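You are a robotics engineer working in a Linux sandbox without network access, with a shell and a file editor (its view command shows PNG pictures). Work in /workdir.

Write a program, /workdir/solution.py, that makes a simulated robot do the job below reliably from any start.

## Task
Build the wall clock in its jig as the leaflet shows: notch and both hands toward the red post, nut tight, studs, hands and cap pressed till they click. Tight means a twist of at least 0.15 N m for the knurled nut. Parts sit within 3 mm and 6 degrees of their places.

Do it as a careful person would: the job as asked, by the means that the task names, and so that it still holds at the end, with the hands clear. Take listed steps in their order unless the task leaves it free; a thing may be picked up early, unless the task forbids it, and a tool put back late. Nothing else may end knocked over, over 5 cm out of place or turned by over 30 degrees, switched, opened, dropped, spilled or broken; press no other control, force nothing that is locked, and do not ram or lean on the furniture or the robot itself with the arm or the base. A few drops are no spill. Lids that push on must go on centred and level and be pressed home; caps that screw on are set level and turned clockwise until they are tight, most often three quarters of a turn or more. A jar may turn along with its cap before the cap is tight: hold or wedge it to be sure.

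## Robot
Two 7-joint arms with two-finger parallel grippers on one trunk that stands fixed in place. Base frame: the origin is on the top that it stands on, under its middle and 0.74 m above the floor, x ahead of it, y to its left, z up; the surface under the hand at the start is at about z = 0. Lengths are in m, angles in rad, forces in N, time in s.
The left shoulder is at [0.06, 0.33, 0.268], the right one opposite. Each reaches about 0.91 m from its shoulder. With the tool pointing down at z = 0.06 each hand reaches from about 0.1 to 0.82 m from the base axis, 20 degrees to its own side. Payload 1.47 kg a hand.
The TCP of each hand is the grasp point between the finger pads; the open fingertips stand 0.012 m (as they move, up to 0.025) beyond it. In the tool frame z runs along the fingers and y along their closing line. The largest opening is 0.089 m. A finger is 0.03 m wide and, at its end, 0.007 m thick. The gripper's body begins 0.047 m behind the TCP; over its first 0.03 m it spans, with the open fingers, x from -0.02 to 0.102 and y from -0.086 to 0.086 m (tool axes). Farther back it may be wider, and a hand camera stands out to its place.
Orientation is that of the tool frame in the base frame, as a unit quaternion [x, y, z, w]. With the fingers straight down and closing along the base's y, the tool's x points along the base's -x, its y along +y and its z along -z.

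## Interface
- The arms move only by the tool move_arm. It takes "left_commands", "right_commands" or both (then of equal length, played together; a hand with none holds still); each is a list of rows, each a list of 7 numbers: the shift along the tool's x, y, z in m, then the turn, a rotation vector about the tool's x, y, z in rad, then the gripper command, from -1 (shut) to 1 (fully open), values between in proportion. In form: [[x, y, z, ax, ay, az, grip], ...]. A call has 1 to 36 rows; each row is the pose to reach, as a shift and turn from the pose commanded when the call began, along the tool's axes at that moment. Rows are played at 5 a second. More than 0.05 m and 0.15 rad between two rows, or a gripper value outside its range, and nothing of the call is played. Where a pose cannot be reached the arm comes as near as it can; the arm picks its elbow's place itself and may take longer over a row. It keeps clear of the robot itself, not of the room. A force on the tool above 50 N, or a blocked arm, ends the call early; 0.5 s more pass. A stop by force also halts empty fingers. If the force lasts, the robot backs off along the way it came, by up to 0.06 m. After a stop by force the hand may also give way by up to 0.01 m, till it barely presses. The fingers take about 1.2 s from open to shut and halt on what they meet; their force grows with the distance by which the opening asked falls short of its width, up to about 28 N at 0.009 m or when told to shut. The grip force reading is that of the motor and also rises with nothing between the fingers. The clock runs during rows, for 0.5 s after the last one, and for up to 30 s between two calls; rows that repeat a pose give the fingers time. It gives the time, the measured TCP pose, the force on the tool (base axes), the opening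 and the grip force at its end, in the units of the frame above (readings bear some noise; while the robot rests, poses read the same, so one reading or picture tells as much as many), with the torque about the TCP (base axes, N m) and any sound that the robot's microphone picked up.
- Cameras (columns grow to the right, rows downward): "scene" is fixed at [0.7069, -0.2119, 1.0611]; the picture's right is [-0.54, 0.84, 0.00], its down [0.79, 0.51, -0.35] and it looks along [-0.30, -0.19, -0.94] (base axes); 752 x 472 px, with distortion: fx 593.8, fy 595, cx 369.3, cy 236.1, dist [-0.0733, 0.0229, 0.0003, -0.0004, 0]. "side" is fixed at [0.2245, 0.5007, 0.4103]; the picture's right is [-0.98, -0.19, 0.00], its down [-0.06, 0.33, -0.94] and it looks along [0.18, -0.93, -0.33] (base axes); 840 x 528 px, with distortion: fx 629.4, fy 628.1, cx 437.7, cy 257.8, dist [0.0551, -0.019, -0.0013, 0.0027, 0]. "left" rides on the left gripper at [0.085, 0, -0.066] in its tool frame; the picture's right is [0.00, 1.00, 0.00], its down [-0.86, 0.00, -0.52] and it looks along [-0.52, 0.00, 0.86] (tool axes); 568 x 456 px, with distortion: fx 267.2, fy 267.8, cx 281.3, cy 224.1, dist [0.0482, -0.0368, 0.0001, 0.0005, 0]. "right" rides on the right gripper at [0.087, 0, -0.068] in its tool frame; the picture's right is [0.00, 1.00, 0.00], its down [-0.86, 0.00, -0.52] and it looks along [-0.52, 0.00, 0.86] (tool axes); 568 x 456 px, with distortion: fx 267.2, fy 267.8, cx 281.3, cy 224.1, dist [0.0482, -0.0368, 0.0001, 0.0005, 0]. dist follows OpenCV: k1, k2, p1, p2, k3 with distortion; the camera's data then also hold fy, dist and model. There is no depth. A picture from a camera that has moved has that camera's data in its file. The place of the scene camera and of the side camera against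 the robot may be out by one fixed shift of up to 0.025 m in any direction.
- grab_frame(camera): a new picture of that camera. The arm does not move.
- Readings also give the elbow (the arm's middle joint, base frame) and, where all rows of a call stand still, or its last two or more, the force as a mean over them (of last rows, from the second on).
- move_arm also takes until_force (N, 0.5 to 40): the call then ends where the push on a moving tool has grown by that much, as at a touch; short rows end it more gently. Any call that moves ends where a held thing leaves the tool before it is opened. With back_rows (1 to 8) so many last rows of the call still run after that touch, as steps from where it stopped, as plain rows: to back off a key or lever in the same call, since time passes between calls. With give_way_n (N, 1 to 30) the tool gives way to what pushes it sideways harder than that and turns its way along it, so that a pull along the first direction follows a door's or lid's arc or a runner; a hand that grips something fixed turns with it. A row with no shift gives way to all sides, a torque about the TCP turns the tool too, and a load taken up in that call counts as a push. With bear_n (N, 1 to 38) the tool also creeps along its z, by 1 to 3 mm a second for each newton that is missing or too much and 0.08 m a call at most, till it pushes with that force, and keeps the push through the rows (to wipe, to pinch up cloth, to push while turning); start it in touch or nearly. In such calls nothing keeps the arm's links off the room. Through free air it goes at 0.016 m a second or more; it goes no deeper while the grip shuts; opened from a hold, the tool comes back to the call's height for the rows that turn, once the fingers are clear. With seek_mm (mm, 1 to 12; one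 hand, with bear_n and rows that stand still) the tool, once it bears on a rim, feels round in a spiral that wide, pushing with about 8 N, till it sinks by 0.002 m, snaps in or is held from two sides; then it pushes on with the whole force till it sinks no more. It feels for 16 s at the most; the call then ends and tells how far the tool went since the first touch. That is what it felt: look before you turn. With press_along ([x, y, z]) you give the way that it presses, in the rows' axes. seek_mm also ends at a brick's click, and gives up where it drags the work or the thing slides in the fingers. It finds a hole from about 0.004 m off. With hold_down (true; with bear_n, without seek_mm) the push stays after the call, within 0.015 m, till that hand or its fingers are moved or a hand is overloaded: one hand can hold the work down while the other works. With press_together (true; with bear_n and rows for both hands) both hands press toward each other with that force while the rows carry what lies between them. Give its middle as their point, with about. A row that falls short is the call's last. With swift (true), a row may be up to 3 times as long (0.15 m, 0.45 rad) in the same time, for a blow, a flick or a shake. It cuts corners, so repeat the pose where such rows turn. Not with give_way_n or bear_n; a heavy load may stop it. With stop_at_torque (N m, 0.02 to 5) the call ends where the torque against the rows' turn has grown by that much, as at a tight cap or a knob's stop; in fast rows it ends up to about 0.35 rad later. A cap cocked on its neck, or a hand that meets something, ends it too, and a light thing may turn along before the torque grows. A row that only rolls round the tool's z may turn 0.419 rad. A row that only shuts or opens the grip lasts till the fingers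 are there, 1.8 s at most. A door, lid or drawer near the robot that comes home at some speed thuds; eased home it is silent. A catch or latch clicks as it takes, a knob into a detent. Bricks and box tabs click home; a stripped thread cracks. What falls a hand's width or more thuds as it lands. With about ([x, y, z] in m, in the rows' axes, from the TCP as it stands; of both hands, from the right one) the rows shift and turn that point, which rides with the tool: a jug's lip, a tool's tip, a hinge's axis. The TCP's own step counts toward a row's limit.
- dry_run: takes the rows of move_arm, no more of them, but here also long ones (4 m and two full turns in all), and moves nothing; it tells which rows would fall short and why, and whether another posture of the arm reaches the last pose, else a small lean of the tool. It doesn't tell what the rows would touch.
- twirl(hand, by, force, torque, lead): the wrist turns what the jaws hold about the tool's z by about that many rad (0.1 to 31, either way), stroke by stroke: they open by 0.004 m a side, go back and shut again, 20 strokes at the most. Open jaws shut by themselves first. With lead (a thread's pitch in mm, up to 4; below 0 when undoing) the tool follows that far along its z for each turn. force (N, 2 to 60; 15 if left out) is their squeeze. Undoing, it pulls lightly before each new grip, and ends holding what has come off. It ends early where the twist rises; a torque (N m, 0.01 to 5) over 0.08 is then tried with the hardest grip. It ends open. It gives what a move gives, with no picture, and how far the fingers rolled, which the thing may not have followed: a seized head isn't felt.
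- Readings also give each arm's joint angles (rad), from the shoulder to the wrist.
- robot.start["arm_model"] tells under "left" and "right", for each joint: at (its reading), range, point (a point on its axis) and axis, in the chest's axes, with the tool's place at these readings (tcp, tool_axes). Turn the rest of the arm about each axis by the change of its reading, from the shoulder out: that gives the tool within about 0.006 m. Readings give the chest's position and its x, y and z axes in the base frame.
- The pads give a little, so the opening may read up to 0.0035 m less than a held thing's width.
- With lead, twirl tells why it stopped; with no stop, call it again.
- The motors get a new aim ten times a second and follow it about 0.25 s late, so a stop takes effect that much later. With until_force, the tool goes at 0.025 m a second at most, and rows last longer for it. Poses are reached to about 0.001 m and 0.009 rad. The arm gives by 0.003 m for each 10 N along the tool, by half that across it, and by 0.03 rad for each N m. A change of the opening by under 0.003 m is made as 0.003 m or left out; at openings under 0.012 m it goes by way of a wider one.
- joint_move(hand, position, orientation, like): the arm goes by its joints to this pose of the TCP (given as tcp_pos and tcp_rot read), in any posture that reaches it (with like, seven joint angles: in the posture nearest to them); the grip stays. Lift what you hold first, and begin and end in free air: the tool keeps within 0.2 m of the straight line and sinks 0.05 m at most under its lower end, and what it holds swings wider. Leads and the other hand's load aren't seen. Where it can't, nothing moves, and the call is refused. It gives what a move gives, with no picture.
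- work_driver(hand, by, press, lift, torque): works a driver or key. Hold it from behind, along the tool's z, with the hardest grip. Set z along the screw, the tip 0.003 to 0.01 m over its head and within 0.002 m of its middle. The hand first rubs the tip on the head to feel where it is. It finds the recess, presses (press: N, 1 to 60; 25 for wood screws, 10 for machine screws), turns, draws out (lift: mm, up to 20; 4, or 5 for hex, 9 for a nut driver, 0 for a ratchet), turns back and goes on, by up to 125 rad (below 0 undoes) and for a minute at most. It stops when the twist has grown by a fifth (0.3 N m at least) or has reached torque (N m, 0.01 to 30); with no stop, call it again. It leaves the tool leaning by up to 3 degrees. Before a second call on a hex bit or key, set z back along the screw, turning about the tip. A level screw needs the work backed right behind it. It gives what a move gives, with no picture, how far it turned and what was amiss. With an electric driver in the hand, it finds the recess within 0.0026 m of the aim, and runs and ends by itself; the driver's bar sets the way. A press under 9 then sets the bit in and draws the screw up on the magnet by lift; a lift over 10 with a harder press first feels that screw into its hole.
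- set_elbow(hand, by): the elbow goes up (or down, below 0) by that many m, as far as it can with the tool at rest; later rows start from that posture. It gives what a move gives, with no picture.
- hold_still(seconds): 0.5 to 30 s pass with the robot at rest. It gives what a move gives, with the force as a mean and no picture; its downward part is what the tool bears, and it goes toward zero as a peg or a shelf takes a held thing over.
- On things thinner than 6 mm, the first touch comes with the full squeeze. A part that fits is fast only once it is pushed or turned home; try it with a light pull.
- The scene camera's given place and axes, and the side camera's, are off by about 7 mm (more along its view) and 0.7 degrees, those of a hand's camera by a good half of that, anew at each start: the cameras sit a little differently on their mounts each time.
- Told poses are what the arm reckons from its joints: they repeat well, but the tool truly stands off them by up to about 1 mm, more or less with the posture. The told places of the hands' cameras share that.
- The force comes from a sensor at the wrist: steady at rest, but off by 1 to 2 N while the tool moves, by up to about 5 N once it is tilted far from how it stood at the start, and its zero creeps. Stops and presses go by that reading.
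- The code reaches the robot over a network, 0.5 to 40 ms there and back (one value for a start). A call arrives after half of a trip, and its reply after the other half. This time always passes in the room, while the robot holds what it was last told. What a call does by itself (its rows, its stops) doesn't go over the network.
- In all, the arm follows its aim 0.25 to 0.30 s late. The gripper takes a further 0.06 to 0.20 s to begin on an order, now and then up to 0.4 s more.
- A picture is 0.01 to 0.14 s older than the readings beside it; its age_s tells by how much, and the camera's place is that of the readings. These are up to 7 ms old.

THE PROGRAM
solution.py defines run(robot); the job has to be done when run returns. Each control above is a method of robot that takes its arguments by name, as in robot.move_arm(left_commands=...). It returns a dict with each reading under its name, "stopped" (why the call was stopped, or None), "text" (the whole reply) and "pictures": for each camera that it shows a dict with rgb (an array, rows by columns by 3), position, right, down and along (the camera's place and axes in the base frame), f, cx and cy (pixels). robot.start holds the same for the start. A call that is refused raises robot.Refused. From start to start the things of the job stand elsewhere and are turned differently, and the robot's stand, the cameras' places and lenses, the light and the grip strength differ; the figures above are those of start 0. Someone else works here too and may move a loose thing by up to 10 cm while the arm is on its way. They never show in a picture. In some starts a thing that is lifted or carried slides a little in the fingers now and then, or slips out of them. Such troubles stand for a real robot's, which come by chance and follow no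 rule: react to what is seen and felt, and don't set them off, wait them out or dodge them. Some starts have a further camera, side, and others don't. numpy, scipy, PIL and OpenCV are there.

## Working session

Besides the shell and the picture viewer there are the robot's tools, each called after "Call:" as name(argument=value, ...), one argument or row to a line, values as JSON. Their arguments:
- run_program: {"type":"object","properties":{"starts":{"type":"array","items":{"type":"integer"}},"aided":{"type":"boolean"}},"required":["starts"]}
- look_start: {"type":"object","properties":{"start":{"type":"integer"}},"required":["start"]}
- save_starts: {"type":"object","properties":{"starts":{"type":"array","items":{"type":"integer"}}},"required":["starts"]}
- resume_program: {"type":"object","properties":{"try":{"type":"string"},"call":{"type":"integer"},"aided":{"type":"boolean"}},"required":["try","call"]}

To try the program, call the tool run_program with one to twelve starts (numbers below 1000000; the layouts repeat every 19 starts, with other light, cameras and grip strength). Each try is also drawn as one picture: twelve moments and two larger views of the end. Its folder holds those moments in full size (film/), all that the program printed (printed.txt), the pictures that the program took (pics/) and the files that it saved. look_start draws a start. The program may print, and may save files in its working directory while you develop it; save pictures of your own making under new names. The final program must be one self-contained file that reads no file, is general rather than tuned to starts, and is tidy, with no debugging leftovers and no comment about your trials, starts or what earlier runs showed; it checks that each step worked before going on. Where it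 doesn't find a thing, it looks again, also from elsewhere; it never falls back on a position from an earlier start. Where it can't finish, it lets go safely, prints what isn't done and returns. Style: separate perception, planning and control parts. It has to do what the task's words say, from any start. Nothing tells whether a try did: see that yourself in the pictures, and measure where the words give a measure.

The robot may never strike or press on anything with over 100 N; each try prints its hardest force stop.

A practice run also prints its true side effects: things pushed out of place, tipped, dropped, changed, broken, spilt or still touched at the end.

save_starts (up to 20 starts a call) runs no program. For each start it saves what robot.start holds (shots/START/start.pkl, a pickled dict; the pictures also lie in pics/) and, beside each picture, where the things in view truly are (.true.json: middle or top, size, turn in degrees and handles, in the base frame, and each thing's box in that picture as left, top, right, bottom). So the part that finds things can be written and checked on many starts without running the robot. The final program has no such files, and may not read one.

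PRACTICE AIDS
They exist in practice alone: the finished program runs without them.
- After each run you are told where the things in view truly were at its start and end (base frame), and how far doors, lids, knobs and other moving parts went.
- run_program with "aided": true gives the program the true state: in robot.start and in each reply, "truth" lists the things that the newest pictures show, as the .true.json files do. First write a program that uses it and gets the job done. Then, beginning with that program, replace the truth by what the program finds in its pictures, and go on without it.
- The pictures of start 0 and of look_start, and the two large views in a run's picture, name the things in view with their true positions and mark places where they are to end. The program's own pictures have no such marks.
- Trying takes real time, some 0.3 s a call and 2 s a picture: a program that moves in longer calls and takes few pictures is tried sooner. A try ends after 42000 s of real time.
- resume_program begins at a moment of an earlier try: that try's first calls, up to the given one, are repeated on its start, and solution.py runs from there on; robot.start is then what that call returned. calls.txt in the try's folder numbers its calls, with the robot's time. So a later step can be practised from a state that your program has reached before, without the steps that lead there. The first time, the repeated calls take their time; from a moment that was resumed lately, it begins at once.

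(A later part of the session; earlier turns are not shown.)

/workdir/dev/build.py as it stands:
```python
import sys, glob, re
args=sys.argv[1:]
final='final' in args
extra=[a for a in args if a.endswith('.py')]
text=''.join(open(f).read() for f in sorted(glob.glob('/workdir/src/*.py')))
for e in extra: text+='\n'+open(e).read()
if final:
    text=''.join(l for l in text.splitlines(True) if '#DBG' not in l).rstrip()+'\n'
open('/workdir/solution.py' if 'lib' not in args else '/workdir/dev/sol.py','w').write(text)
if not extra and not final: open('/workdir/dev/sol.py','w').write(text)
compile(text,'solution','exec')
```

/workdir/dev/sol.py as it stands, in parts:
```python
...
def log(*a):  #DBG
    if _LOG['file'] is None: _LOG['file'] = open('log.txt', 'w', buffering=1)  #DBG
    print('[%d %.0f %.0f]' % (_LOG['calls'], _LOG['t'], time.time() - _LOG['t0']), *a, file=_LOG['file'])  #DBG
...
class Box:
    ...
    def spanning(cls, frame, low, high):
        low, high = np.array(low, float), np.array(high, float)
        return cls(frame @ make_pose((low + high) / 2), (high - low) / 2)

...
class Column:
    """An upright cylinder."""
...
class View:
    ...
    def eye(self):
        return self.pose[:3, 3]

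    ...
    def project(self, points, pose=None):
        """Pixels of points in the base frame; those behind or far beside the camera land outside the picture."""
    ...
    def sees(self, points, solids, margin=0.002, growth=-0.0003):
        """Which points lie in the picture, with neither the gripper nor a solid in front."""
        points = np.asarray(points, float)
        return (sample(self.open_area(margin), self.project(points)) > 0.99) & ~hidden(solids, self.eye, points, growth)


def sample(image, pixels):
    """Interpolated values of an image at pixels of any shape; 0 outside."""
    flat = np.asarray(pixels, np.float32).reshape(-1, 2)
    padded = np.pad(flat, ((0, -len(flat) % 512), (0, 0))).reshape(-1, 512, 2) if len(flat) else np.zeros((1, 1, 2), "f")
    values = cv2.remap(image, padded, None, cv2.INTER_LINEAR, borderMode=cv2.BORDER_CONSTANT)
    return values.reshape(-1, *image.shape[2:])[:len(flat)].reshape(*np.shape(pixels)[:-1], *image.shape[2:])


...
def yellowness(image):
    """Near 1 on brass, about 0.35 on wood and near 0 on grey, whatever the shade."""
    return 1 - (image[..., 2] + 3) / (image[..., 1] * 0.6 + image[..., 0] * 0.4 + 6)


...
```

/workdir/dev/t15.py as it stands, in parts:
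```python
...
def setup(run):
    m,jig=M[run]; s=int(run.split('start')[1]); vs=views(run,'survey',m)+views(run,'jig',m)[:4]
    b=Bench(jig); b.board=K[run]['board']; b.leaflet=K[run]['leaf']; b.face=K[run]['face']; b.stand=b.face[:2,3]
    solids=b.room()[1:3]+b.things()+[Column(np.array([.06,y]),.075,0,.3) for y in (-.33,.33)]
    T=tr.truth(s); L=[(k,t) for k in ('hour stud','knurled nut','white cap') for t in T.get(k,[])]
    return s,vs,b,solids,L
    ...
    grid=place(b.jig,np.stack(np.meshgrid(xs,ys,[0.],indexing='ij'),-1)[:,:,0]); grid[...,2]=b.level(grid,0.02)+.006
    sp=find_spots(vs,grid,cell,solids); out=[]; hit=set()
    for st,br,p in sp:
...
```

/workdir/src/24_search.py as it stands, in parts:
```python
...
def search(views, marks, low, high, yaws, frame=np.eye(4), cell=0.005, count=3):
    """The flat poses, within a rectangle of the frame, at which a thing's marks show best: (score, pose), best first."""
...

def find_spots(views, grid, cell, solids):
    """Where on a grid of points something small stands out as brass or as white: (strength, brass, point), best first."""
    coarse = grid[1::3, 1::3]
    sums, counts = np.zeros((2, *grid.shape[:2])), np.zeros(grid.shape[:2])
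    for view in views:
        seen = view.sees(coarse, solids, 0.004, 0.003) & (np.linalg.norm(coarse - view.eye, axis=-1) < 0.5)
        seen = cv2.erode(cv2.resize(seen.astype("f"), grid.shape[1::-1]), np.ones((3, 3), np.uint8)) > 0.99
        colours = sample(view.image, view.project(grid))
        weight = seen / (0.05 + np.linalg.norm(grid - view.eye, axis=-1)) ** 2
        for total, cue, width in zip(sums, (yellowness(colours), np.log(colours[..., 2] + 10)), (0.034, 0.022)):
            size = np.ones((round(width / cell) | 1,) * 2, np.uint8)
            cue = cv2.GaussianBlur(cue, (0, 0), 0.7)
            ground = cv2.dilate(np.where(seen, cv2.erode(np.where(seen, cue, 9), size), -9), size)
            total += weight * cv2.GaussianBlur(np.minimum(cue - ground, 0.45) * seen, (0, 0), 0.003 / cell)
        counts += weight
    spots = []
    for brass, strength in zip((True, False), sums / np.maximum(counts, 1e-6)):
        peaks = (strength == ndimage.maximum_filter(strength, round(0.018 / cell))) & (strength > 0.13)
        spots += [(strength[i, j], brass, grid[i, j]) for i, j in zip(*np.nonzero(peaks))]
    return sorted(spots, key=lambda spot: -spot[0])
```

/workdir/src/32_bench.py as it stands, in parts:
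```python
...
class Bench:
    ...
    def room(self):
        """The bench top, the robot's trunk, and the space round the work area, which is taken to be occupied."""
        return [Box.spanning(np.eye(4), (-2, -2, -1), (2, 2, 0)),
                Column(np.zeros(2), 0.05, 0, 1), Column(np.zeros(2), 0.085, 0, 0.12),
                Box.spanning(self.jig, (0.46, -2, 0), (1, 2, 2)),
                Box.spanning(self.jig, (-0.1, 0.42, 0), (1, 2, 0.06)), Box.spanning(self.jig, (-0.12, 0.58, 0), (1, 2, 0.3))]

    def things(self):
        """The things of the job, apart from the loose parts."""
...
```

View /workdir/view/m.png

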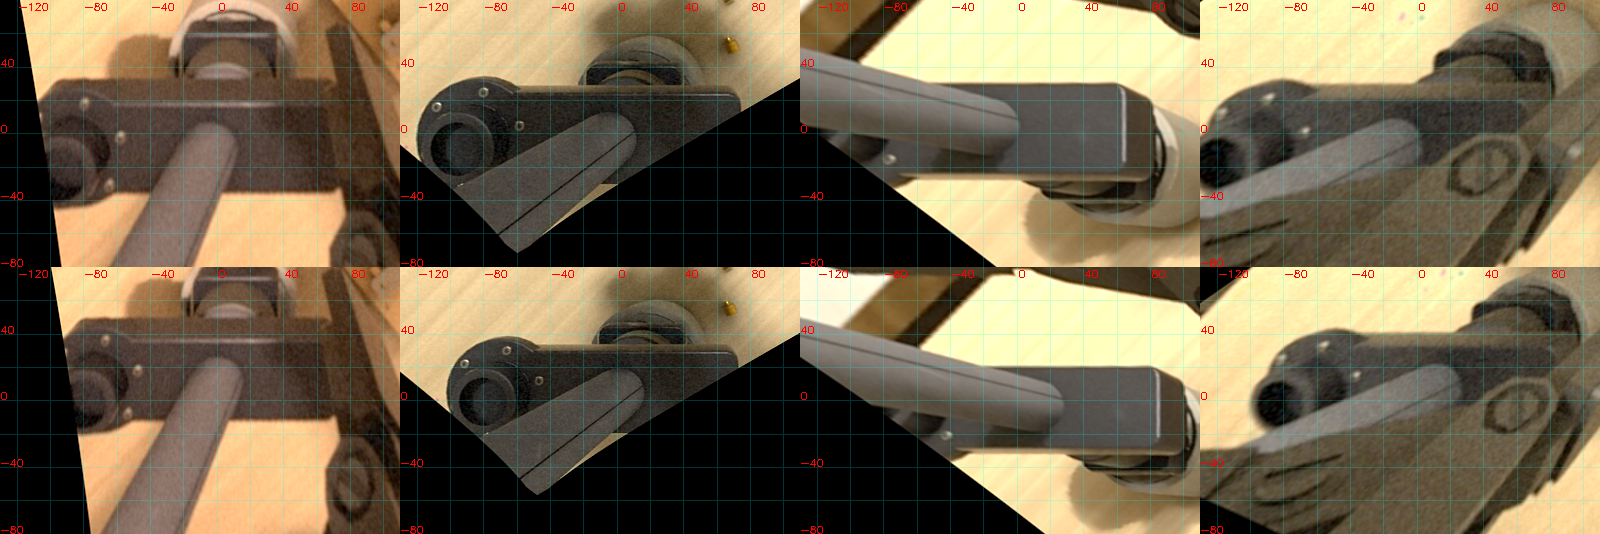

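```bash
cd /workdir/dev && cat aid2.py e8.py e9.py
```

```text
import os
rad=np.radians
class Aid2(Aid):
    def view(s,name='v'):
        a=s.arm; a.wait(0.5); _LOG['calls']+=1; r=s.robot.grab_frame(camera=s.side); s.truth=r.get('truth')
        pickle.dump({'pic':dict(r['pictures'][s.side]),'tool':a.pose,'w':a.opening,'truth':r.get('truth'),'q':a.posture,'mount':s.mount},open('%02d_%s.pkl'%(s.n,name),'wb')); s.n+=1
        return View(r['pictures'][s.side],s.mount,a.pose,a.opening)
    def scene(s,name='scene',cam='scene'):
        _LOG['calls']+=1; r=s.robot.grab_frame(camera=cam); s.truth=r.get('truth'); a=s.arm
        pickle.dump({'pic':dict(r['pictures'][cam]),'truth':r.get('truth'),'tool_':a.pose},open('%02d_%s.pkl'%(s.n,name),'wb')); s.n+=1
        return View(r['pictures'][cam])
    def tell(s,name):
        for t in s.truth or []:
            if t['name']==name: log('TRUTH',name,mm(place(inverse(s.tjig),t['centre'])),'yaw',round(t['yaw']-np.degrees(yaw_of(s.tjig))),'tilt',t['tilt'],t['foot_top_z'])
    def setup(s):
        s.mount=np.eye(4); s.tjig=s.jig.copy(); s.park(); J=yaw_of(s.jig); vs=[]
        for k in range(4):
            c=[vpose(place(s.jig,(0.01,0,0.05)),0.2,J+k*np.pi/2+d,rad(el)) for d in (0.3,0,0.6) for el in (60,72)]
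            if s.go(c,margin=0.01,bias=np.arange(6)*0.3) is not None: vs.append(s.view('jig'))
        s.mount,s.jig,sup=calibrate(vs,s.jig); log('calib',mm(s.mount[:3,3]),np.degrees(turn_of(s.mount)),mm(s.jig[:3,3]),sup)
        vs=[]
        for el in (85,60):
            if s.go([vpose(s.face[:3,3],0.2,az,rad(el)) for az in rad(np.arange(0,360,45))],margin=0.01) is not None: vs.append(s.view('face'))
        s.face,sup=fit_outline(vs,face_outline(),s.face,reach=6); log('face',mm(s.face[:3,3]),sup)
        b=s.T['parts board'][0]; s.board=flat_pose(*b['centre'][:2],np.radians(b['yaw']+90)); B=yaw_of(s.board); vs=[]
        for v in (0.06,-0.06):
            if s.go([vpose(place(s.board,(0.01,v,0.02)),0.17,B+d,rad(78)) for d in rad([0,90,180,270])],margin=0.01) is not None: vs.append(s.view('board'))
        s.board,sup=fit_outline(vs,board_outline(),s.board,reach=6); log('board',mm(s.board[:3,3]),sup)
    def save(s,name):
        d={k:v for k,v in s.__dict__.items() if k not in ('robot','arm','far','solids','face_solid')}
        d['solids']=[(type(x).__name__,x.__dict__,x is s.face_solid) if not isinstance(x,Many) else ('Balls',{'rows':[[*b.centre,b.radius] for b in x.items]},False) for x in s.solids]; d['aim']=s.arm.aim; d['grip']=s.arm.grip; d['calls']=_LOG['calls']; d['start']={k:v for k,v in s.start0.items() if k!='pictures'}
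        pickle.dump(d,open('state_%s.pk'%name,'wb')); log('SAVED',name,'at call',_LOG['calls']); print('saved',name,_LOG['calls'])
    @classmethod
    def resume(cls,robot,path):
        d=pickle.load(open(path,'rb')); s=cls.__new__(cls); s.__dict__.update(d); s.robot=robot; s.start0=d['start']
        for k in ('arm_model',): robot.start.setdefault(k,d['start'][k])
        for k,v in d['start'].items(): robot.start.setdefault(k,v)
        s.solids=[]; s.face_solid=None
        for n,f,isface in d['solids']:
            s.solids.append(globals()[n](**f))
            if isface: s.face_solid=s.solids[-1]
        s.arm=Arm(robot,s.side); s.arm.aim=d['aim']; s.arm.grip=d['grip']; _LOG['calls']=d['calls']; return s
    def slot(s,part): return s.board@flat_pose(*part.slot,RIDGE_TOP)
    def pick(s,part,guess,offset,yaws,below,close=0,extra=0.012):
        """grips with the finger middle at offset (part frame), fingertips `below` its underside; returns part pose in tool"""
        a=s.arm; w=2*part.radius; a.set_opening(w+extra); tip=fingertip(w)
        g=lambda P,y,h=0: hand_down(place(P,(offset,0,tip-below+h)),yaw_of(P)+y)
        i=s.go([[g(guess,y,0.05),g(guess,y,0.012)] for y in yaws],margin=0.0005); y=yaws[i]
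        a.shift(-0.05*heading(yaw_of(guess)+y)); vs=[s.view('pre')]
        a.move(g(guess,y,0.02)); vs.append(s.view('pre'))
        P,sup=fit_outline(vs,part_outline(part),guess,reach=5,spreads=(.002,.002,.001,1e-4,1e-4,.03 if part.blade else 1e-4)); log('fit',part.name,mm(place(inverse(guess),P[:3,3])),sup)
        T=g(P,y); a.move(shifted(T,0.005*Z)); a.move(T,stride=0.002,until_force=4)
        a.set_opening(close); a.wait(0.5); held=inverse(a.pose)@P; log('held',mm(held[:3,3])); held[1,3]=0
        a.shift(0.03*Z); v=s.view('held')
        H,sup=fit_outline([v],part_outline(part),a.pose@held,reach=3,spreads=(.002,.002,.001,.01,.01,.03 if part.blade else 1e-4),margin=0.0); H=inverse(a.pose)@H
        log('inhand',mm(H[:3,3]),np.degrees(turn_of(inverse(held)@H)),sup)
        return held
    def above(s,held,z,yaws):
        c=[s.jig@flat_pose(0,0,y,z)@inverse(held) for y in yaws]
        i=s.go([[T,shifted(T,-0.004*Z)] for T in c],margin=0.002); return c[i]
def run(robot):
    _watch(900)
    try: go(robot)
    except BaseException: log(traceback.format_exc()); print('EXC')
def pinch(face,phi,pitch,side,depth=0.016,skew=0.0):
    """tool pose pinching the rim of face (top frame) at azimuth phi"""
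    out=heading(phi); z=-heading(phi+skew); y=side*Z; rim=out*FACE_RADIUS-FACE_THICKNESS/2*Z
    return face@turned(make_pose(rim+z*(depth-0.025),np.array([np.cross(y,z),y,z]).T),rim,pitch*np.cross(out,Z))
def tipped(face,phi,angle):
    out=heading(phi); return face@turned(np.eye(4),-out*STAND_RADIUS-FACE_THICKNESS*Z,angle*np.cross(out,Z))
def last(a): return ' | '.join(l for l in a.reply['text'].split('\n') if not l.startswith(('t:', 'left_', 'right_', 'chest')) and 'joints allow' not in l)[:330]
def look_face(s,guess,reach=6):
    vs=[]
    for el in (85,62):
        if s.go([vpose(guess[:3,3],0.2,az,rad(el)) for az in rad(np.arange(0,360,45))],margin=0.01) is not None: vs.append(s.view('face'))
    s.tell('poured clock face'); t=[t for t in s.truth if t['name']=='poured clock face'][0]; guess=flat_pose(*guess[:2,3],rad(t['yaw']+90),guess[2,3])
    F,sup=fit_outline(vs,face_outline(),guess,reach=reach); log('face',mm(F[:3,3]),np.degrees(turn_of(F)),sup); return F
def go(robot):
    s=Aid2.resume(robot,'/workdir/runs/011_start0/state_spun.pk'); a=s.arm; s.n=44
    a.set_opening(0.05); tip=fingertip(0.05); turn=rad(36)
    def hook(f,h,sd,flip): return s.face@flat_pose(0,0,f*turn)@hand_down((0.0945+0.015,sd*0.0285,tip+h),flip)
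    opts=[(sd,fl) for sd in (1,-1) for fl in (0,np.pi)]
    i=s.go([[hook(0,.02,*o),hook(.5,.007,*o),hook(1,.007,*o)] for o in opts],margin=0.002); o=opts[i]
    a.move(hook(0,.004,*o)); a.move(hook(0,-.007,*o),stride=0.002,until_force=3); s.view('hook')
    a.play([hook(f,-.007,*o) for f in np.linspace(0,1,16)[1:]]); s.view('hook'); a.shift(0.03*Z); s.tell('poured clock face'); s.tell('drying stand')
    s.face=look_face(s,s.face); s.face=flat_pose(*s.face[:2,3],yaw_of(s.face),s.face[2,3]); s.scene('scene_stand'); a.wait(.5); s.save('spun')
    solids=[x for x in s.solids if x is not s.face_solid]+[Column(s.face[:3,3],.045,0,.04)]
    seat=s.jig@make_pose(0.072*Z); opts=[(p,sd) for p in rad(np.arange(0,360,10)) for sd in (1,-1)]
    pick=lambda p,sd:[pinch(s.face,p,rad(22),sd,-0.015),pinch(s.face,p,rad(22),sd,.016),pinch(tipped(s.face,p,rad(8)),p,0,sd),pinch(shifted(s.face,.075*Z),p,0,sd)]
    put=lambda p,sd:[pinch(shifted(seat,.045*Z),p,0,sd),pinch(seat,p,0,sd),pinch(seat,p,0,sd,-.015)]
    B=gripper_balls(0.018); r=a.planner.postures([pick(*o)+put(*o) for o in opts],B,solids,a.posture,0.002); i=int(np.argmin([x[0] for x in r])); p,sd=opts[i]; log('grasp',np.degrees(p),sd,r[i])
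    a.set_opening(0.018); K=pick(p,sd); U=put(p,sd)
    route=a.planner.path(a.posture,r[i][1][0],B,s.solids); a.follow(route,K[0]); s.view('pinch0')
    a.move(K[1],stride=0.003,until_force=4); s.view('pinch1'); s.scene('side','side'); s.tell('poured clock face')
    def scoop(f):
        tilt=rad(8)*f; pitch=rad(22)*(1-f); F=tipped(s.face,p,tilt); T=pinch(F,p,pitch,sd)
        return shifted(T,sd*T[:3,1]*0.006*min(1,3*f)*(1-0.3*f)*0)
    a.play([scoop(f) for f in np.linspace(0,1,13)[1:]]); s.scene('side','side'); s.tell('poured clock face')
    a.set_opening(0); a.wait(.5); s.view('pinch2'); s.tell('poured clock face'); held=inverse(K[2])@tipped(s.face,p,rad(8))
    a.move(K[3],stride=0.012,swing=0.04); s.scene('side','side'); s.tell('poured clock face')
    a.move(U[0],stride=0.02,swing=0.06); a.wait(.6); s.view('pinch3'); s.scene('scene_over'); s.tell('poured clock face'); log('expected',mm(place(inverse(s.jig),(a.pose@held)[:3,3])),np.degrees(turn_of(inverse(s.jig)@a.pose@held)))
    s.held=held; s.U=U; s.p,s.sd=p,sd; a.wait(.5); s.save('face_over')
def go(robot):
    s=Aid2.resume(robot,'/workdir/runs/012_start0/state_face_over.pk'); a=s.arm; s.n=60; held=s.held
    F=lambda:inverse(s.jig)@a.pose@held
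    where=lambda:(mm(F()[:3,3]-0.006*Z),np.round(np.degrees(turn_of(F())),1),'w',mm(a.opening),'F',a.force,a.reading('wrist_torque'))
    down=[0,-s.sd,0]
    for dx,dy,dyaw,seek in ((0,0,0,0),(0,.0015,0,1),(-.001,0,0,1),(0,0,rad(2),0),(0,0,0,0)):
        T=s.jig@flat_pose(dx,dy,dyaw,0.096)@inverse(held); a.move(shifted(T,.005*Z),stride=0.005); miss=a.settle(T,0.004*Z,about=held[:3,3]); log('OFFSET',dx,dy,dyaw,mm(miss))
        a.touch(-0.027*Z,1.5,0.001); log('   -->',*where()); s.scene(); s.tell('poured clock face')
        if seek and F()[2,3]>0.08:
            a.play([a.aim]*3,bear_n=3,seek_mm=3,press_along=down); log(a.reply['text'].split('\n')[-1][:300],*where()); s.scene(); s.tell('poured clock face')
        if s.n<66 or dyaw or dx or dy: a.shift((0.096-F()[2,3])*Z,stride=0.003)
        if dyaw: s.n=70
    a.set_opening(0.016); s.scene(); s.tell('poured clock face'); a.shift(-0.035*a.aim[:3,2],stride=0.005); a.shift(0.08*Z); s.scene(); s.tell('poured clock face'); a.wait(.5); s.save('face_done')
```

```bash
cd /workdir/dev && cat e10.py e11.py e13.py; cat fake.py
```

```text
def last(a): return ' | '.join(l for l in a.reply['text'].split('\n') if not l.startswith(('t:', 'left_', 'right_', 'chest')))[:330]
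def go(robot):
    s=Aid2.resume(robot,'/workdir/runs/012_start0/state_face_over.pk'); a=s.arm; s.n=60; held=s.held
    T=s.jig@flat_pose(0,0,0,0.096)@inverse(held); a.move(shifted(T,.005*Z),stride=0.005); a.settle(T,0.004*Z,about=held[:3,3]); a.touch(-0.027*Z,1.5,0.001)
    a.set_opening(0.014); a.shift(-0.035*a.aim[:3,2],stride=0.005); a.shift(0.08*Z); s.scene(); s.tell('poured clock face')
    s.solids=[x for x in s.solids if x is not s.face_solid]+[Column(s.face[:3,3],.045,0,.04),Column(s.jig[:3,3],.1,.066,.072)]
    held=s.pick(BRASS,s.slot(BRASS),0,[0,np.pi],0.003); assert a.opening>0.015
    T=s.above(held,0.115,rad([0,90,180,270])); s.view('over'); where=lambda:mm(place(inverse(s.jig),place(a.pose,held[:3,3])))
    a.settle(shifted(T,-0.026*Z),0.005*Z); a.touch(-0.02*Z,3,0.002); log('   --> z',where())
    if where()[2]>80: a.play([a.aim]*3,bear_n=5,seek_mm=2); log(last(a),where())
    a.set_opening(0.026); a.shift(0.06*Z); s.view('after'); s.tell('brass washer'); a.wait(.5); s.save('brass_done')
    p=np.array(s.T['knurled nut'][0]['centre'])
    for k in range(2):
        s.go([vpose(p,0.16,z,rad(70)) for z in rad(np.arange(0,360,30))],margin=0.008); s.view('nut'); s.scene(); p=np.array([t for t in s.truth if t['name']=='knurled nut'][0]['centre']); log(p)
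    held=s.pick(NUT,flat_pose(*p[:2],0,0.0),0,rad(np.arange(0,360,30)),-0.002)
    T=s.above(held,0.115,rad(np.arange(0,360,30))); s.view('over'); a.settle(shifted(T,-0.026*Z),0.005*Z); a.touch(-0.02*Z,3,0.001); log('   --> z',where()); s.view('nut_on'); s.tell('knurled nut'); a.wait(.5); s.held=held; s.save('nut_on')
    for k in range(3):
        a.call('twirl',None,hand=s.side,by=31,lead=1.0,torque=0.2); log(last(a),where(),{k:v for k,v in a.reply.items() if not k.startswith(('left','right','chest')) and k not in ('text','pictures','truth')}); s.view('twirl'); s.tell('knurled nut')
        if a.reply['stopped']: break
    a.wait(.5); s.save('nut_tight'); a.set_opening(0); a.wait(.5); log(a.reading('wrist_torque'),a.reading('grip_force'))
    for k in range(3):
        y0=yaw_of(a.pose); a.play(a.line(a.aim@make_pose(turn=0.3*Z),swing=0.015),stop_at_torque=0.2 if k==0 else 0.05); log(np.degrees(yaw_of(a.pose)-y0),a.reading('wrist_torque'),last(a)); a.wait(.5); log(a.reading('wrist_torque')); s.view('twirl'); s.tell('knurled nut'); s.tell('clock movement'); s.tell('poured clock face')
    a.set_opening(0.035); a.shift(0.07*Z); a.wait(.5); s.save('nut_done')
def level_hand(position,yaw,pitch=0.0):
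    """fingers level, pointing away from side yaw, camera up"""
    return hand_down(position,yaw+np.pi,-np.pi/2+pitch)
def get_stud(s,c):
    a=s.arm; a.set_opening(0.03); vs=[]; used=None; azs=rad(np.arange(0,360,30))
    for k in range(2):
        A=[z for z in azs if used is None or 1.0<abs(wrap(z-used))<2.2]
        i=s.go([vpose(c,0.14,z,rad(62)) for z in A],margin=0.008); used=A[i]; vs.append(s.view('stud'))
    P,mis=locate_body(vs,STUD_BODY,c,0.0007,jig_solids(s.jig)); ax=P[:3,2]; y=np.arctan2(ax[1],ax[0]); log('stud',mm(P[:3,3]),np.degrees(y),ax[2],mis)
    a.set_opening(0.022); G=hand_down(P[:3,3]*[1,1,0]+heading(y)*0.0165+0.026*Z,y)
    s.go([[shifted(G,0.03*Z),shifted(G,0.004*Z)]],margin=0.001); a.settle(shifted(G,.014*Z),0.005*Z); a.touch(-0.018*Z,2.5,0.002); log('tip z',mm(a.pose[2,3]-.0252))
    a.set_opening(0); a.wait(.5); held=inverse(a.pose)@P; log('held',mm(held[:3,3]),held[:3,2],mm(a.opening)); assert a.opening>0.009
    a.shift(0.04*Z); s.view('held'); return held
def go(robot):
    s=Aid2.resume(robot,'/workdir/runs/015_start0/state_nut_done.pk'); a=s.arm; s.n=100
    s.go([vpose(s.jig[:3,3]+.07*Z,0.2,az,rad(80)) for az in rad(np.arange(0,360,45))],margin=0.01); v=s.view('dial')
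    D,sup=fit_outline([v],face_outline(),s.jig@make_pose(0.072*Z),reach=4); log('dial',mm(place(inverse(s.jig),D[:3,3])),np.degrees(turn_of(inverse(s.jig)@D)),sup); s.dial=D
    studs=[np.array(t['centre']) for t in s.T['hour stud']]; log(studs)
    c=min(studs,key=lambda p:np.linalg.norm(p-(.52,-.254,0)))+(.002,.002,0); held=get_stud(s,c)
    held=make_pose((held[0,3],0,0.0192),np.array([[0,0,1],[0,1,0],[-1,0,0.]]))
    opts=[(k,d) for k in range(4) for d in rad(np.arange(-70,71,14))]
    put=lambda k,d,h,D=D,back=0: shifted(level_hand(place(D,STUD_HOLES[k])+h*Z,yaw_of(D)+k*np.pi/2+d)@make_pose(-held[:3,3]),back*heading(yaw_of(D)+k*np.pi/2+d))
    r=a.planner.postures([[put(*o,0.02,back=0.03),put(*o,0.02),put(*o,0.003)] for o in opts],gripper_balls(0.012),s.solids,a.posture,0.002)
    log([(o[0],round(np.degrees(o[1])),round(x[0],2)) for o,x in zip(opts,r) if x[0]<3])
    i=s.go([[put(*o,0.02,back=0.03),put(*o,0.02),put(*o,0.003)] for o in opts],margin=0.002); k,d=opts[i]; v=s.view('aim'); s.tell('hour stud')
    D2,sup=fit_outline([v],face_outline(),D,reach=4,spreads=(.002,.002,.002,.003,.003,.005)); log('dial2',mm(place(inverse(D),D2[:3,3])),np.degrees(turn_of(inverse(D)@D2)),sup,k,np.degrees(d))
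    T=put(k,d,0.009,D2); a.move(shifted(T,0.008*Z)); a.wait(.5); s.held,s.Tp,s.D2,s.k=held,T,D2,k; s.save('stud_over')
    where=lambda:mm(place(inverse(D2),place(a.pose,held[:3,3]))-STUD_HOLES[k])
    for dx,dy in ((0,0),(.0012,0),(-.0012,0),(0,.0012),(0,-.0012),(0,0)):
        a.settle(shifted(T,D2[:3,:3]@[dx,dy,0]),0.004*Z,about=held[:3,3]); a.touch(-0.011*Z,2.5,0.001); log('OFFSET',dx,dy,where(),last(a)[-60:])
        if s.n<107 or dx or dy: s.view('in'); a.shift(0.008*Z,stride=.004)
    s.view('in'); s.tell('hour stud'); a.set_opening(0.02); s.view('rel'); s.tell('hour stud'); a.shift(0.04*Z); s.view('after'); s.tell('hour stud'); a.wait(.5); s.save('stud_set')
def top_press(s,point,top,opening,yaws,name):
    a=s.arm; a.set_opening(opening); tip=fingertip(opening); g=lambda y,h: hand_down(point*[1,1,0]+(top+tip+h)*Z,y)
    if yaws is None: y=yaw_of(a.aim); a.move(g(y,0.012))
    else: i=s.go([[g(y,0.02),g(y,0.003)] for y in yaws],margin=0.001); y=yaws[i]; a.move(g(y,0.008))
    a.touch(-0.016*Z,2.0,0.001); z0=a.pose[2,3]-tip; r=a.press(36,0.008); a.shift(0.004*Z); a.touch(-0.01*Z,2.0,0.001); log('PRESSED',name,r,mm(z0),mm(a.pose[2,3]-tip)); a.shift(0.04*Z); s.view('after')
def go(robot):
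    s=Aid2.resume(robot,'/workdir/runs/016_start0/state_stud_set.pk'); a=s.arm; s.n=100; J=yaw_of(s.jig); D=s.dial; yaws=rad(np.arange(0,360,30))
    s.solids.append(Column(s.jig[:2,3],0.1,0.06,0.072))
    a.shift(0.05*Z)
    top_press(s,place(D,STUD_HOLES[2]),0.083,0,yaws,'stud'); s.tell('hour stud'); s.tell('poured clock face'); s.save('stud_done')
    for part in (HOUR,MINUTE):
        a.shift(0.05*Z)
        held=s.pick(part,s.slot(part),0.0,[0,np.pi],-0.001)
        log('opening',mm(a.opening),a.posture); a.shift(0.08*Z); log(a.posture)
        T=s.above(held,0.112,[0]); v=s.view('over')
        D2,sup=fit_outline([v],face_outline(),D,reach=4,spreads=(.002,.002,.001,.003,.003,.005)); log('dial2',mm(place(inverse(D),D2[:3,3])),sup)
        a.settle(shifted(T,-0.004*Z),0.005*Z,about=held[:3,3]); a.touch(-0.03*Z,2.5,0.001); log('STOP',part.name,mm(place(inverse(s.jig),place(a.pose,held[:3,3])))); s.view('in'); s.tell('short hour hand'); s.tell('long minute hand'); s.save(part.name[:4]+'_in')
        a.set_opening(0.022); a.shift(0.025*Z); s.view('rel'); s.tell('short hour hand'); s.tell('long minute hand')
        top_press(s,s.jig[:3,3],part.seat+0.008,0.0065,None,part.name); s.tell('short hour hand'); s.tell('long minute hand')
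    s.save('hands_done')
    c=np.array(s.T['white cap'][0]['centre']); vs=[]; used=None; azs=rad(np.arange(0,360,30)); a.shift(0.05*Z); a.set_opening(0.024)
    for k in range(2):
        A=[z for z in azs if used is None or 1.0<abs(wrap(z-used))<2.2]
        i=s.go([vpose(c,0.14,z,rad(62)) for z in A],margin=0.008); used=A[i]; vs.append(s.view('cap')); s.tell('white cap'); log(a.posture)
    c=np.array([t for t in s.truth if t['name']=='white cap'][0]['centre']); P=make_pose(c*[1,1,0])
    g=lambda y,h: hand_down(c*[1,1,0]+(h+0.0252)*Z,y)
    i=s.go([[g(y,0.03),g(y,0.003)] for y in yaws],margin=0.001); y=yaws[i]; s.view('pre'); a.move(g(y,0.003),stride=.002,until_force=3); a.set_opening(0); log('grip',mm(a.opening),a.posture)
    held=inverse(a.pose)@P; held[1,3]=0; a.shift(0.04*Z); s.view('held'); a.shift(0.08*Z)
    T=s.above(held,0.112,yaws); s.view('over'); a.settle(shifted(T,-0.004*Z),0.005*Z,about=held[:3,3]); a.touch(-0.015*Z,2.5,0.001); log('STOP cap',mm(place(inverse(s.jig),place(a.pose,held[:3,3])))); s.view('in'); s.tell('white cap'); s.save('cap_in')
    a.set_opening(0.022); a.shift(0.025*Z); s.view('rel'); s.tell('white cap')
    top_press(s,s.jig[:3,3],0.113,0,None,'cap'); s.tell('white cap')
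import sys; sys.path.insert(0,'/workdir/dev')
import pickle, truth as tr
ns={'__name__':'x'}
exec(''.join(open('/workdir/dev/'+f).read() for f in ('sol.py','aid.py','aid2.py')),ns); ns['log']=lambda *a:None
globals().update({k:v for k,v in ns.items() if not k.startswith('__')})
class Fake:
    def __init__(s,k):
        s.start=pickle.load(open(f'/workdir/shots/{k}/start.pkl','rb')); s.start['truth']=[{**t,'name':n} for n,v in tr.truth(k).items() for t in v]
def aid(k):
    s=Aid2(Fake(k)); s.solids.append(Box.spanning(s.board,(-.025,-.115,0),(.07,.11,.029))); return s
```

```bash
cd /workdir && grep -n -A3 "bear_n" runs/017_start0/log.txt | cut -c1-330 | head -30; echo ----; grep -n -A3 "seek_mm" runs/010_start0/log.txt | cut -c1-400 | head -16; echo ---; grep -E "press|PRESSED|STOP" runs/018_start0/log.txt | cut -c1-120 | head -40; grep -E "twirl|stop_at" runs/015_start0/log.txt | cut -c1-420
```

```text
34:[393 582 143]     move_arm {'bear_n': 4} p [ 408.9 -484.2   99.6]  F [1.  0.3 3.2] w 11.8 
35-[393 582 143] PRESS stud 4 z 99.6 F [1.  0.3 3.2] 
36:[394 584 147]     move_arm {'bear_n': 8} p [ 408.9 -484.3   99.6]  F [0.  0.6 5.7] w 11.8 
37-[394 584 147] PRESS stud 8 z 99.6 F [0.  0.6 5.7] 
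38:[395 586 152]     move_arm {'bear_n': 12} p [ 409.  -484.3   99.6]  F [-2.8  1.7 12.3] w 11.8 
39-[395 586 152] PRESS stud 12 z 99.6 F [-2.8  1.7 12.3] 
40:[396 587 156]     move_arm {'bear_n': 16} p [ 409.1 -484.4   99.5]  F [-4.2  2.  15. ] w 12.2 
41-[396 587 156] PRESS stud 16 z 99.5 F [-4.2  2.  15. ] 
42:[397 589 161]     move_arm {'bear_n': 20} p [ 409.2 -484.5   99.1]  F [-6.6  2.7 18.9] w 12.2 
43-[397 589 161] PRESS stud 20 z 99.1 F [-6.6  2.7 18.9] 
44:[398 590 170]     move_arm {'bear_n': 25} p [ 409.8 -484.7   96.8] OFF [-0.98 -1.19  2.8 ] 0.014 F [-10.1   4.   27. ] w 12.2 
45-[398 590 170] PRESS stud 25 z 96.8 F [-10.1   4.   27. ] 
46:[399 592 182]     move_arm {'bear_n': 30} p [ 409.8 -484.8   96.8]  F [-11.4   4.4  29.3] w 12.2 
47-[399 592 182] PRESS stud 30 z 96.8 F [-11.4   4.4  29.3] 
48-[400 593 190]     hold_still {'seconds': 0.5} p [ 409.8 -484.8   96.8]  F [-11.4   4.2  29.4] w 12.2 
49-[401 593 190] TRUTH hour stud [-191.63 -256.68    6.  ] yaw 18 tilt 92 [0.0, 0.012]
--
90:[430 625 240]     move_arm {'bear_n': 4} p [ 464.3 -428.2  113.6]  F [-1.9  0.6  4.6] w 14.1 
91-[430 625 240] PRESS hour hand 4 z 113.6 F [-1.9  0.6  4.6] 
92:[431 626 245]     move_arm {'bear_n': 8} p [ 464.4 -428.1  113.5]  F [-3.5  0.9  7. ] w 14.1 
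93-[431 626 245] PRESS hour hand 8 z 113.5 F [-3.5  0.9  7. ] 
94:[432 628 249]     move_arm {'bear_n': 12} p [ 464.5 -428.   113.4]  F [-5.8  1.6 11.4] w 14.1 
95-[432 628 249] PRESS hour hand 12 z 113.4 F [-5.8  1.6 11.4] 
96:[433 629 254]     move_arm {'bear_n': 16} p [ 464.7 -427.6  113.2]  F [-8.1  2.1 15.7] w 14.1 
97-[433 629 254] PRESS hour hand 16 z 113.2 F [-8.1  2.1 15.7] 
98:[434 631 258]     move_arm {'bear_n': 20} p [ 464.5 -427.8  112.1] OFF [0.26 0.21 1.6 ] 0.007 F [-9.8  2.6 20. ] w 14.1 heard: snap
99-[434 631 258] PRESS hour hand 20 z 112.1 F [-9.8  2.6 20. ] heard: snap
100:[435 632 263]     move_arm {'bear_n': 25} p [ 464.8 -427.5  111. ]  F [-10.    3.9  23.3] w 14.1 
101-[435 632 263] PRESS hour hand 25 z 111.0 F [-10.    3.9  23.3] 
102:[436 634 269]     move_arm {'bear_n': 30} p [ 465.3 -427.2  107.9] OFF [1.02 0.15 4.19] 0.007 F [-13.9   5.   29.9] w 14.1 
----
6:[55 66 40]     move_arm {'bear_n': 5, 'seek_mm': 3} p [ 449.9 -442.2   90.3] OFF [ 1.   -0.03 18.2 ] 0.009 F [-0.6 -0.2  1.1] w 20.1 the right tool went since the first touch: [-0.0012, -0.0002, -0.018] | stopped in row 3 (right hand): it sank and bears again, or is held from two sides; the commanded pose is now the measured one
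7-[55 66 40] stopped in row 3 (right hand): it sank and bears again, or is held from two sides; the commanded pose is now the measured one   --> z [-0.47 -0.04 66.85]
8-[56 67 42]     hold_still {'seconds': 0.5} p [ 450.  -442.2   90.4]  F [-0.6 -0.1  0.7] w 20.1 
9-[57 67 42] TRUTH steel hanger [20.51  0.71 67.  ] yaw 270 tilt 0 [0.066, 0.068]
--
16:[62 77 53]     move_arm {'bear_n': 5, 'seek_mm': 2} p [ 449.7 -443.8   90.4] OFF [ 0.85  0.3  18.4 ] 0.012 F [0.2 0.2 0.9] w 20.1 the right tool went since the first touch: [-0.0015, -0.0004, -0.0185] | stopped in row 3 (right hand): it sank and bears again, or is held from two sides; the commanded pose is now the measured one
17-[62 77 53] stopped in row 3 (right hand): it sank and bears again, or is held from two sides; the commanded pose is now the measured one   --> z [ 0.69  0.75 67.06]
18-[63 78 54]     hold_still {'seconds': 0.5} p [ 449.7 -443.8   90.4]  F [-0.1  0.   0.7] w 20.1 
19-[64 78 55] TRUTH steel hanger [21.21  1.41 67.  ] yaw 270 tilt 1 [0.066, 0.069]
---
[375 563 13]   press [1.4 1.  3.3] [ 0.02  0.24 -0.1 ] False 
[376 564 17]   press [ 1.1 -0.1  6.5] [-0.08  0.44 -0.2 ] False 
[377 565 21]   press [ 0.6  0.5 10. ] [-0.08  0.54 -0.4 ] False 
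[378 566 24]   press [ 0.4  0.  14.5] [ 0.42  0.84 -0.6 ] False 
[379 568 27]   press [ 1.6  0.  16.4] [ 0.02  1.04 -0.8 ] False 
[380 569 30]   press [ 1.2  0.3 19.4] [ 0.22  0.84 -1.7 ] True ['stopped', 'text', 't', 'chest position', 'chest axes', 
[383 573 37] PRESSED stud True 83.3 82.2
[409 602 72] STOP hour hand [ 0.09 -0.26 87.22]
[419 613 89]   press [ 0.2 -0.3  4.7] [ 0.05 -0.25 -0.2 ] False 
[420 614 92]   press [ 0.1 -0.1  7.5] [-0.35  0.05 -0.2 ] False 
[421 615 95]   press [ 1.8 -0.5 10.2] [-0.75  0.15 -0.2 ] False 
[422 616 99]   press [ 0.3 -0.1 13.8] [-0.75  0.15 -0.4 ] False 
[423 618 102]   press [ 1.3  0.  16.8] [-0.45  0.25 -1.2 ] True ['stopped', 'text', 't', 'chest position', 'chest axes',
[426 622 108] PRESSED hour hand True 94.31 93.21
[260 357 172]     twirl {'by': 31, 'lead': 1.0, 'torque': 0.2} p [ 464.7 -427.5  101.9]  F [-0.3  0.3  0.1] w 38.0 fingers rolled: 20.944 | strokes: 7
[263 419 276]     twirl {'by': 31, 'lead': 1.0, 'torque': 0.2} p [ 463.9 -427.6  102. ]  F [-0.3  0.3 -0.2] w 38.0 fingers rolled: 15.708 | strokes: 6
[266 444 312]     twirl {'by': 31, 'lead': 1.0, 'torque': 0.2} p [ 463.9 -427.3  101.7]  F [-0.1 -0.1  0. ] w 37.6 fingers rolled: 1.484 | strokes: 3 | stopped: the twist at the wrist rose to the torque asked for
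[272 450 320]     move_arm {'stop_at_torque': 0.2} p [ 464.  -427.4  101.7] OFF [ 0.06 -0.13  0.  ] 0.280 F [-0.3  0.2  0.2] w 24.7 stopped in row 3 (right hand): the torque grew by the amount asked; the commanded pose is now the measured one
[276 453 326]     move_arm {'stop_at_torque': 0.05} p [ 464.  -427.2  101.7] OFF [-0.19  0.07 -0.  ] 0.290 F [-0.2  0.2  0.1] w 24.7 stopped in row 3 (right hand): the torque grew by the amount asked; the commanded pose is now the measured one
[280 456 332]     move_arm {'stop_at_torque': 0.05} p [ 464.  -427.2  101.7] OFF [0. 0. 0.] 0.297 F [0.  0.4 0. ] w 24.7 stopped in row 2 (right hand): the torque grew by the amount asked; the commanded pose is now the measured one
```

```bash
cd /workdir && grep -h "until_force" runs/018_start0/log.txt | grep stopped | head -3 | cut -c1-330
python3 - <<'EOF'
p='src/24_search.py'; s=open(p).read()
s=s[:s.index('def find_spots')]
s+='''def brass_cue(colours, seen, cell):
    """How much yellower a small spot is than its surroundings."""
    cue = cv2.GaussianBlur(yellowness(colours), (0, 0), 0.7)
    window = np.ones((round(0.034 / cell) | 1,) * 2, np.uint8)
    ground = cv2.dilate(np.where(seen, cv2.erode(np.where(seen, cue, 9), window), -9), window)
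    return cv2.GaussianBlur(np.minimum(cue - np.maximum(ground, 0.3), 0.45) * seen, (0, 0), 0.003 / cell)


def cap_cue(colours, seen, cell):
    """How much whiter a disc of the cap's size is than anything round it."""
    cue = np.log(colours[..., 2] + 10)
    radius = np.hypot(*np.mgrid[-6:7, -6:7]) * cell
    inside = cv2.erode(cue, (radius < 0.0035).astype(np.uint8))
    around = cv2.dilate(np.where(seen, cv2.blur(cue, (3, 3)), 0), (np.abs(radius - 0.011) < 0.0012).astype(np.uint8))
    return cv2.dilate(np.clip(inside - around, -0.05, 0.3), np.ones((2, 2), np.uint8))


def find_spots(views, grid, cue, solids):
    """The points of a square grid at which a cue stands out in the views that see them: (strength, point), best first."""
    cell = np.linalg.norm((grid[1, 0] - grid[0, 0])[:2])
    coarse = grid[1::3, 1::3]
    total, count = np.zeros((2, *grid.shape[:2]))
    for view in views:
        seen = view.sees(coarse, solids, 0.004, 0.002) & (np.linalg.norm(coarse - view.eye, axis=-1) < 0.5)
        seen = cv2.resize(seen.astype("f"), grid.shape[1::-1]) > 0.99
        weight = seen / np.linalg.norm(grid - view.eye, axis=-1) ** 2
        total += weight * cue(sample(view.image, view.project(grid)), seen, cell)
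        count += weight
    strength = total / (count + 2)
    peaks = (strength == ndimage.maximum_filter(strength, round(0.02 / cell) | 1)) & (strength > 0.06)
    return sorted(((strength[i, j], grid[i, j]) for i, j in zip(*np.nonzero(peaks))), key=lambda spot: -spot[0])


'''
open(p,'w').write(s)
p='src/32_bench.py'; s=open(p).read()
s=s.replace('''                Column(np.zeros(2), 0.05, 0, 1), Column(np.zeros(2), 0.085, 0, 0.12),
''','''                Column(np.zeros(2), 0.025, 0, 1), Column(np.zeros(2), 0.052, 0, 0.085),
                Box.spanning(np.eye(4), (-0.13, -0.032, 0.08), (0.072, 0.032, 0.112)),
''')
open(p,'w').write(s)
EOF
python3 dev/build.py lib; cd dev; python3 - <<'EOF'
s=open('t15.py').read()
s=s.replace("b.room()[1:3]","b.room()[1:4]").replace("sp=find_spots(vs,grid,cell,solids)","sp=[(a,True,p) for a,p in find_spots(vs,grid,brass_cue,solids)]+[(a,False,p) for a,p in find_spots(vs,grid+.005*Z,cap_cue,solids)]")
open('t15.py','w').write(s)
EOF
timeout 500 python3 t15.py
```

```text
[374 562 10]     move_arm {'until_force': 2.0} p [ 521.7 -370.7  107.7] OFF [-0.39  0.05 -8.3 ] 0.004 F [-0.4 -0.2  0.7] w 0.0 stopped in row 10 (right hand): the force on the tool changed by as much as was asked; the commanded pose now lies on the row's line, as far along as the tool got
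[383 573 37]     move_arm {'until_force': 2.0} p [ 521.8 -371.   106.6] OFF [-0.33 -0.26 -4.9 ] 0.003 F [-0.2 -0.2  0.8] w 0.0 stopped in row 8 (right hand): the force on the tool changed by as much as was asked; the commanded pose now lies on the row's line, as far along as the tool got
[409 602 72]     move_arm {'until_force': 2.5} p [ 464.4 -427.3  112.8] OFF [-0.09 -0.36 -9.22] 0.005 F [-0.3  0.2  0.5] w 14.1 stopped in row 24 (right hand): the force on the tool changed by as much as was asked; the commanded pose now lies on the row's line, as far along as the tool got
17 6 missed [] stud:0.34(2) stud:0.33(3) stud:0.32(1) stud:0.31(4) B0.26b B0.20b  nut:0.18(9) B0.11[274,-378] B0.11b B0.09[308,-374] B0.09[-30,148] B0.08[-146,120] B0.08[-120,106] B0.08[-26,232] B0.07[-14,184] B0.07[-26,218] B0.07b B0.06b  cap:0.29(3) W0.10b W0.08[-126,102] W0.06[46,-64] 1.3s
4 6 missed [] stud:0.36(0) stud:0.33(3)  nut:0.27(7) stud:0.26(3) B0.23b stud:0.21(2)  nut:0.17(11) B0.16b B0.13[-54,96] B0.13b B0.10[70,194] B0.10[66,160] B0.10b B0.08[58,224] B0.07[180,-286] B0.06[290,-232]  cap:0.29(3) W0.24[-60,78] W0.13[178,-68] W0.12[208,92] W0.11[196,32] W0.08[202,62] W0.08[232,210] W0.08[172,-96] W0.07b W0.07[48,40] W0.07[-36,78] 1.3s
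1 6 missed []  nut:0.37(5) stud:0.34(2) stud:0.32(4) stud:0.29(2) B0.28b stud:0.27(5) B0.21b B0.15b B0.14b B0.14[-72,190] B0.12b B0.10[-114,220] B0.09b B0.08[36,240] B0.08b B0.08[308,-442] B0.08b B0.06[178,-280] B0.06[-4,194] B0.06[-226,-6]  cap:0.29(2) W0.26[2,378] W0.20[-38,192] W0.07[246,318] 1.0s
10 6 missed []  nut:0.39(5) stud:0.38(2) stud:0.34(2) stud:0.28(2) B0.15[-70,198] B0.15b B0.12b B0.10b B0.09[10,208] stud:0.09(10) B0.08b B0.08b B0.07b B0.07b B0.07[-26,198] B0.07[160,214] B0.07[194,50] B0.06[48,248] B0.06b B0.06b B0.06[-226,-8] B0.06b  cap:0.29(3) W0.23[52,264] W0.11[202,76] W0.08[282,-190] W0.07b W0.06[178,184] W0.06b 1.1s
13 6 missed []  nut:0.41(7)  nut:0.41(7) stud:0.30(1) stud:0.28(2) stud:0.28(3) stud:0.19(4) B0.19b B0.15b B0.14[-54,126] B0.13[-8,132] B0.12[16,150] B0.12b B0.11[-84,132] B0.11[-102,144] B0.09[2,-40] B0.08[28,168] B0.08[282,-244] B0.08b B0.08[-22,-40] B0.07[182,-284] B0.07[-264,-242] B0.07b B0.06[-22,-456] B0.06b B0.06b  cap:0.28(4) W0.13[-26,-392] W0.10[-30,-464] W0.07[266,250] 1.1s
14 6 missed []  nut:0.38(1) stud:0.37(1) stud:0.32(1) stud:0.29(4) stud:0.25(2) B0.20b B0.15b B0.12[-60,228] B0.12[8,-74] B0.11b B0.09b B0.08[88,244] B0.07b B0.07[178,-286] B0.07[56,210]  cap:0.28(2) W0.09b W0.06[70,64] 0.9s
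18 6 missed []  nut:0.39(1) stud:0.34(3) stud:0.32(2) stud:0.32(3) stud:0.28(3) B0.24b B0.19b B0.12[46,126] B0.12b B0.12[22,122] B0.11[-30,138] B0.11b B0.10[0,126] B0.09[116,202] B0.08b B0.07b B0.07b B0.07[280,-282] B0.06[112,250] B0.06[110,398] B0.06b  cap:0.29(2) W0.15[70,64] W0.12b 1.0s
2 6 missed [] stud:0.34(3) stud:0.32(1)  nut:0.32(4) stud:0.32(2) stud:0.28(1) B0.21b B0.19b B0.15[-86,70] B0.10[-8,188] B0.10b B0.09[308,-216] B0.08[180,-284] B0.08[278,-214] B0.08[-60,-504] B0.07[40,84] B0.07b B0.07b B0.07[192,48] B0.07b B0.06b  cap:0.29(2) W0.10[266,250] 1.0s
25 6 missed []  nut:0.41(3) stud:0.34(2) stud:0.32(3) stud:0.29(2) stud:0.28(2) B0.19b B0.17b B0.16[-36,198] B0.14[16,-74] B0.12b B0.09[76,200] B0.08[308,-222] B0.07[180,-286] B0.07[36,180] B0.06b  cap:0.27(3) W0.16[-18,190] W0.11b W0.10[142,4] W0.09[-34,-48] W0.09b 0.8s
7 6 missed []  nut:0.37(6) stud:0.35(2) stud:0.35(3) stud:0.32(2) stud:0.30(4) B0.23b B0.17b B0.17[-118,120] B0.16[-32,138] B0.15[-100,120] B0.14b B0.13b B0.13[-72,116] B0.12b B0.12[308,-252] B0.11[-6,172] B0.11[-2,186] B0.11[4,-74] B0.11[68,-74] B0.11[280,-252] B0.10[262,-246] B0.10b B0.10[46,-74] B0.10[-22,-558] B0.08b B0.08[212,-238] B0.08b B0.08[20,-40] B0.08[-36,-74] B0.07b B0.07[180,-288] B0.07[-38,-580] B0.07[194,48] B0.06b B0.06[4,-524]  cap:0.29(5) W0.12[212,92] W0.06[-142,120] W0.06b 1.1s
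8 6 missed []  nut:0.39(8) stud:0.35(1) stud:0.35(5) stud:0.34(3) stud:0.34(3) B0.26b B0.21b B0.13b B0.10b B0.10[-32,200] B0.10[48,208] B0.09b B0.09b B0.08[308,-438] B0.07[180,-284] B0.06[-226,-8] B0.06b B0.06b  cap:0.27(4) W0.11[50,212] W0.11[268,252] 1.1s
```

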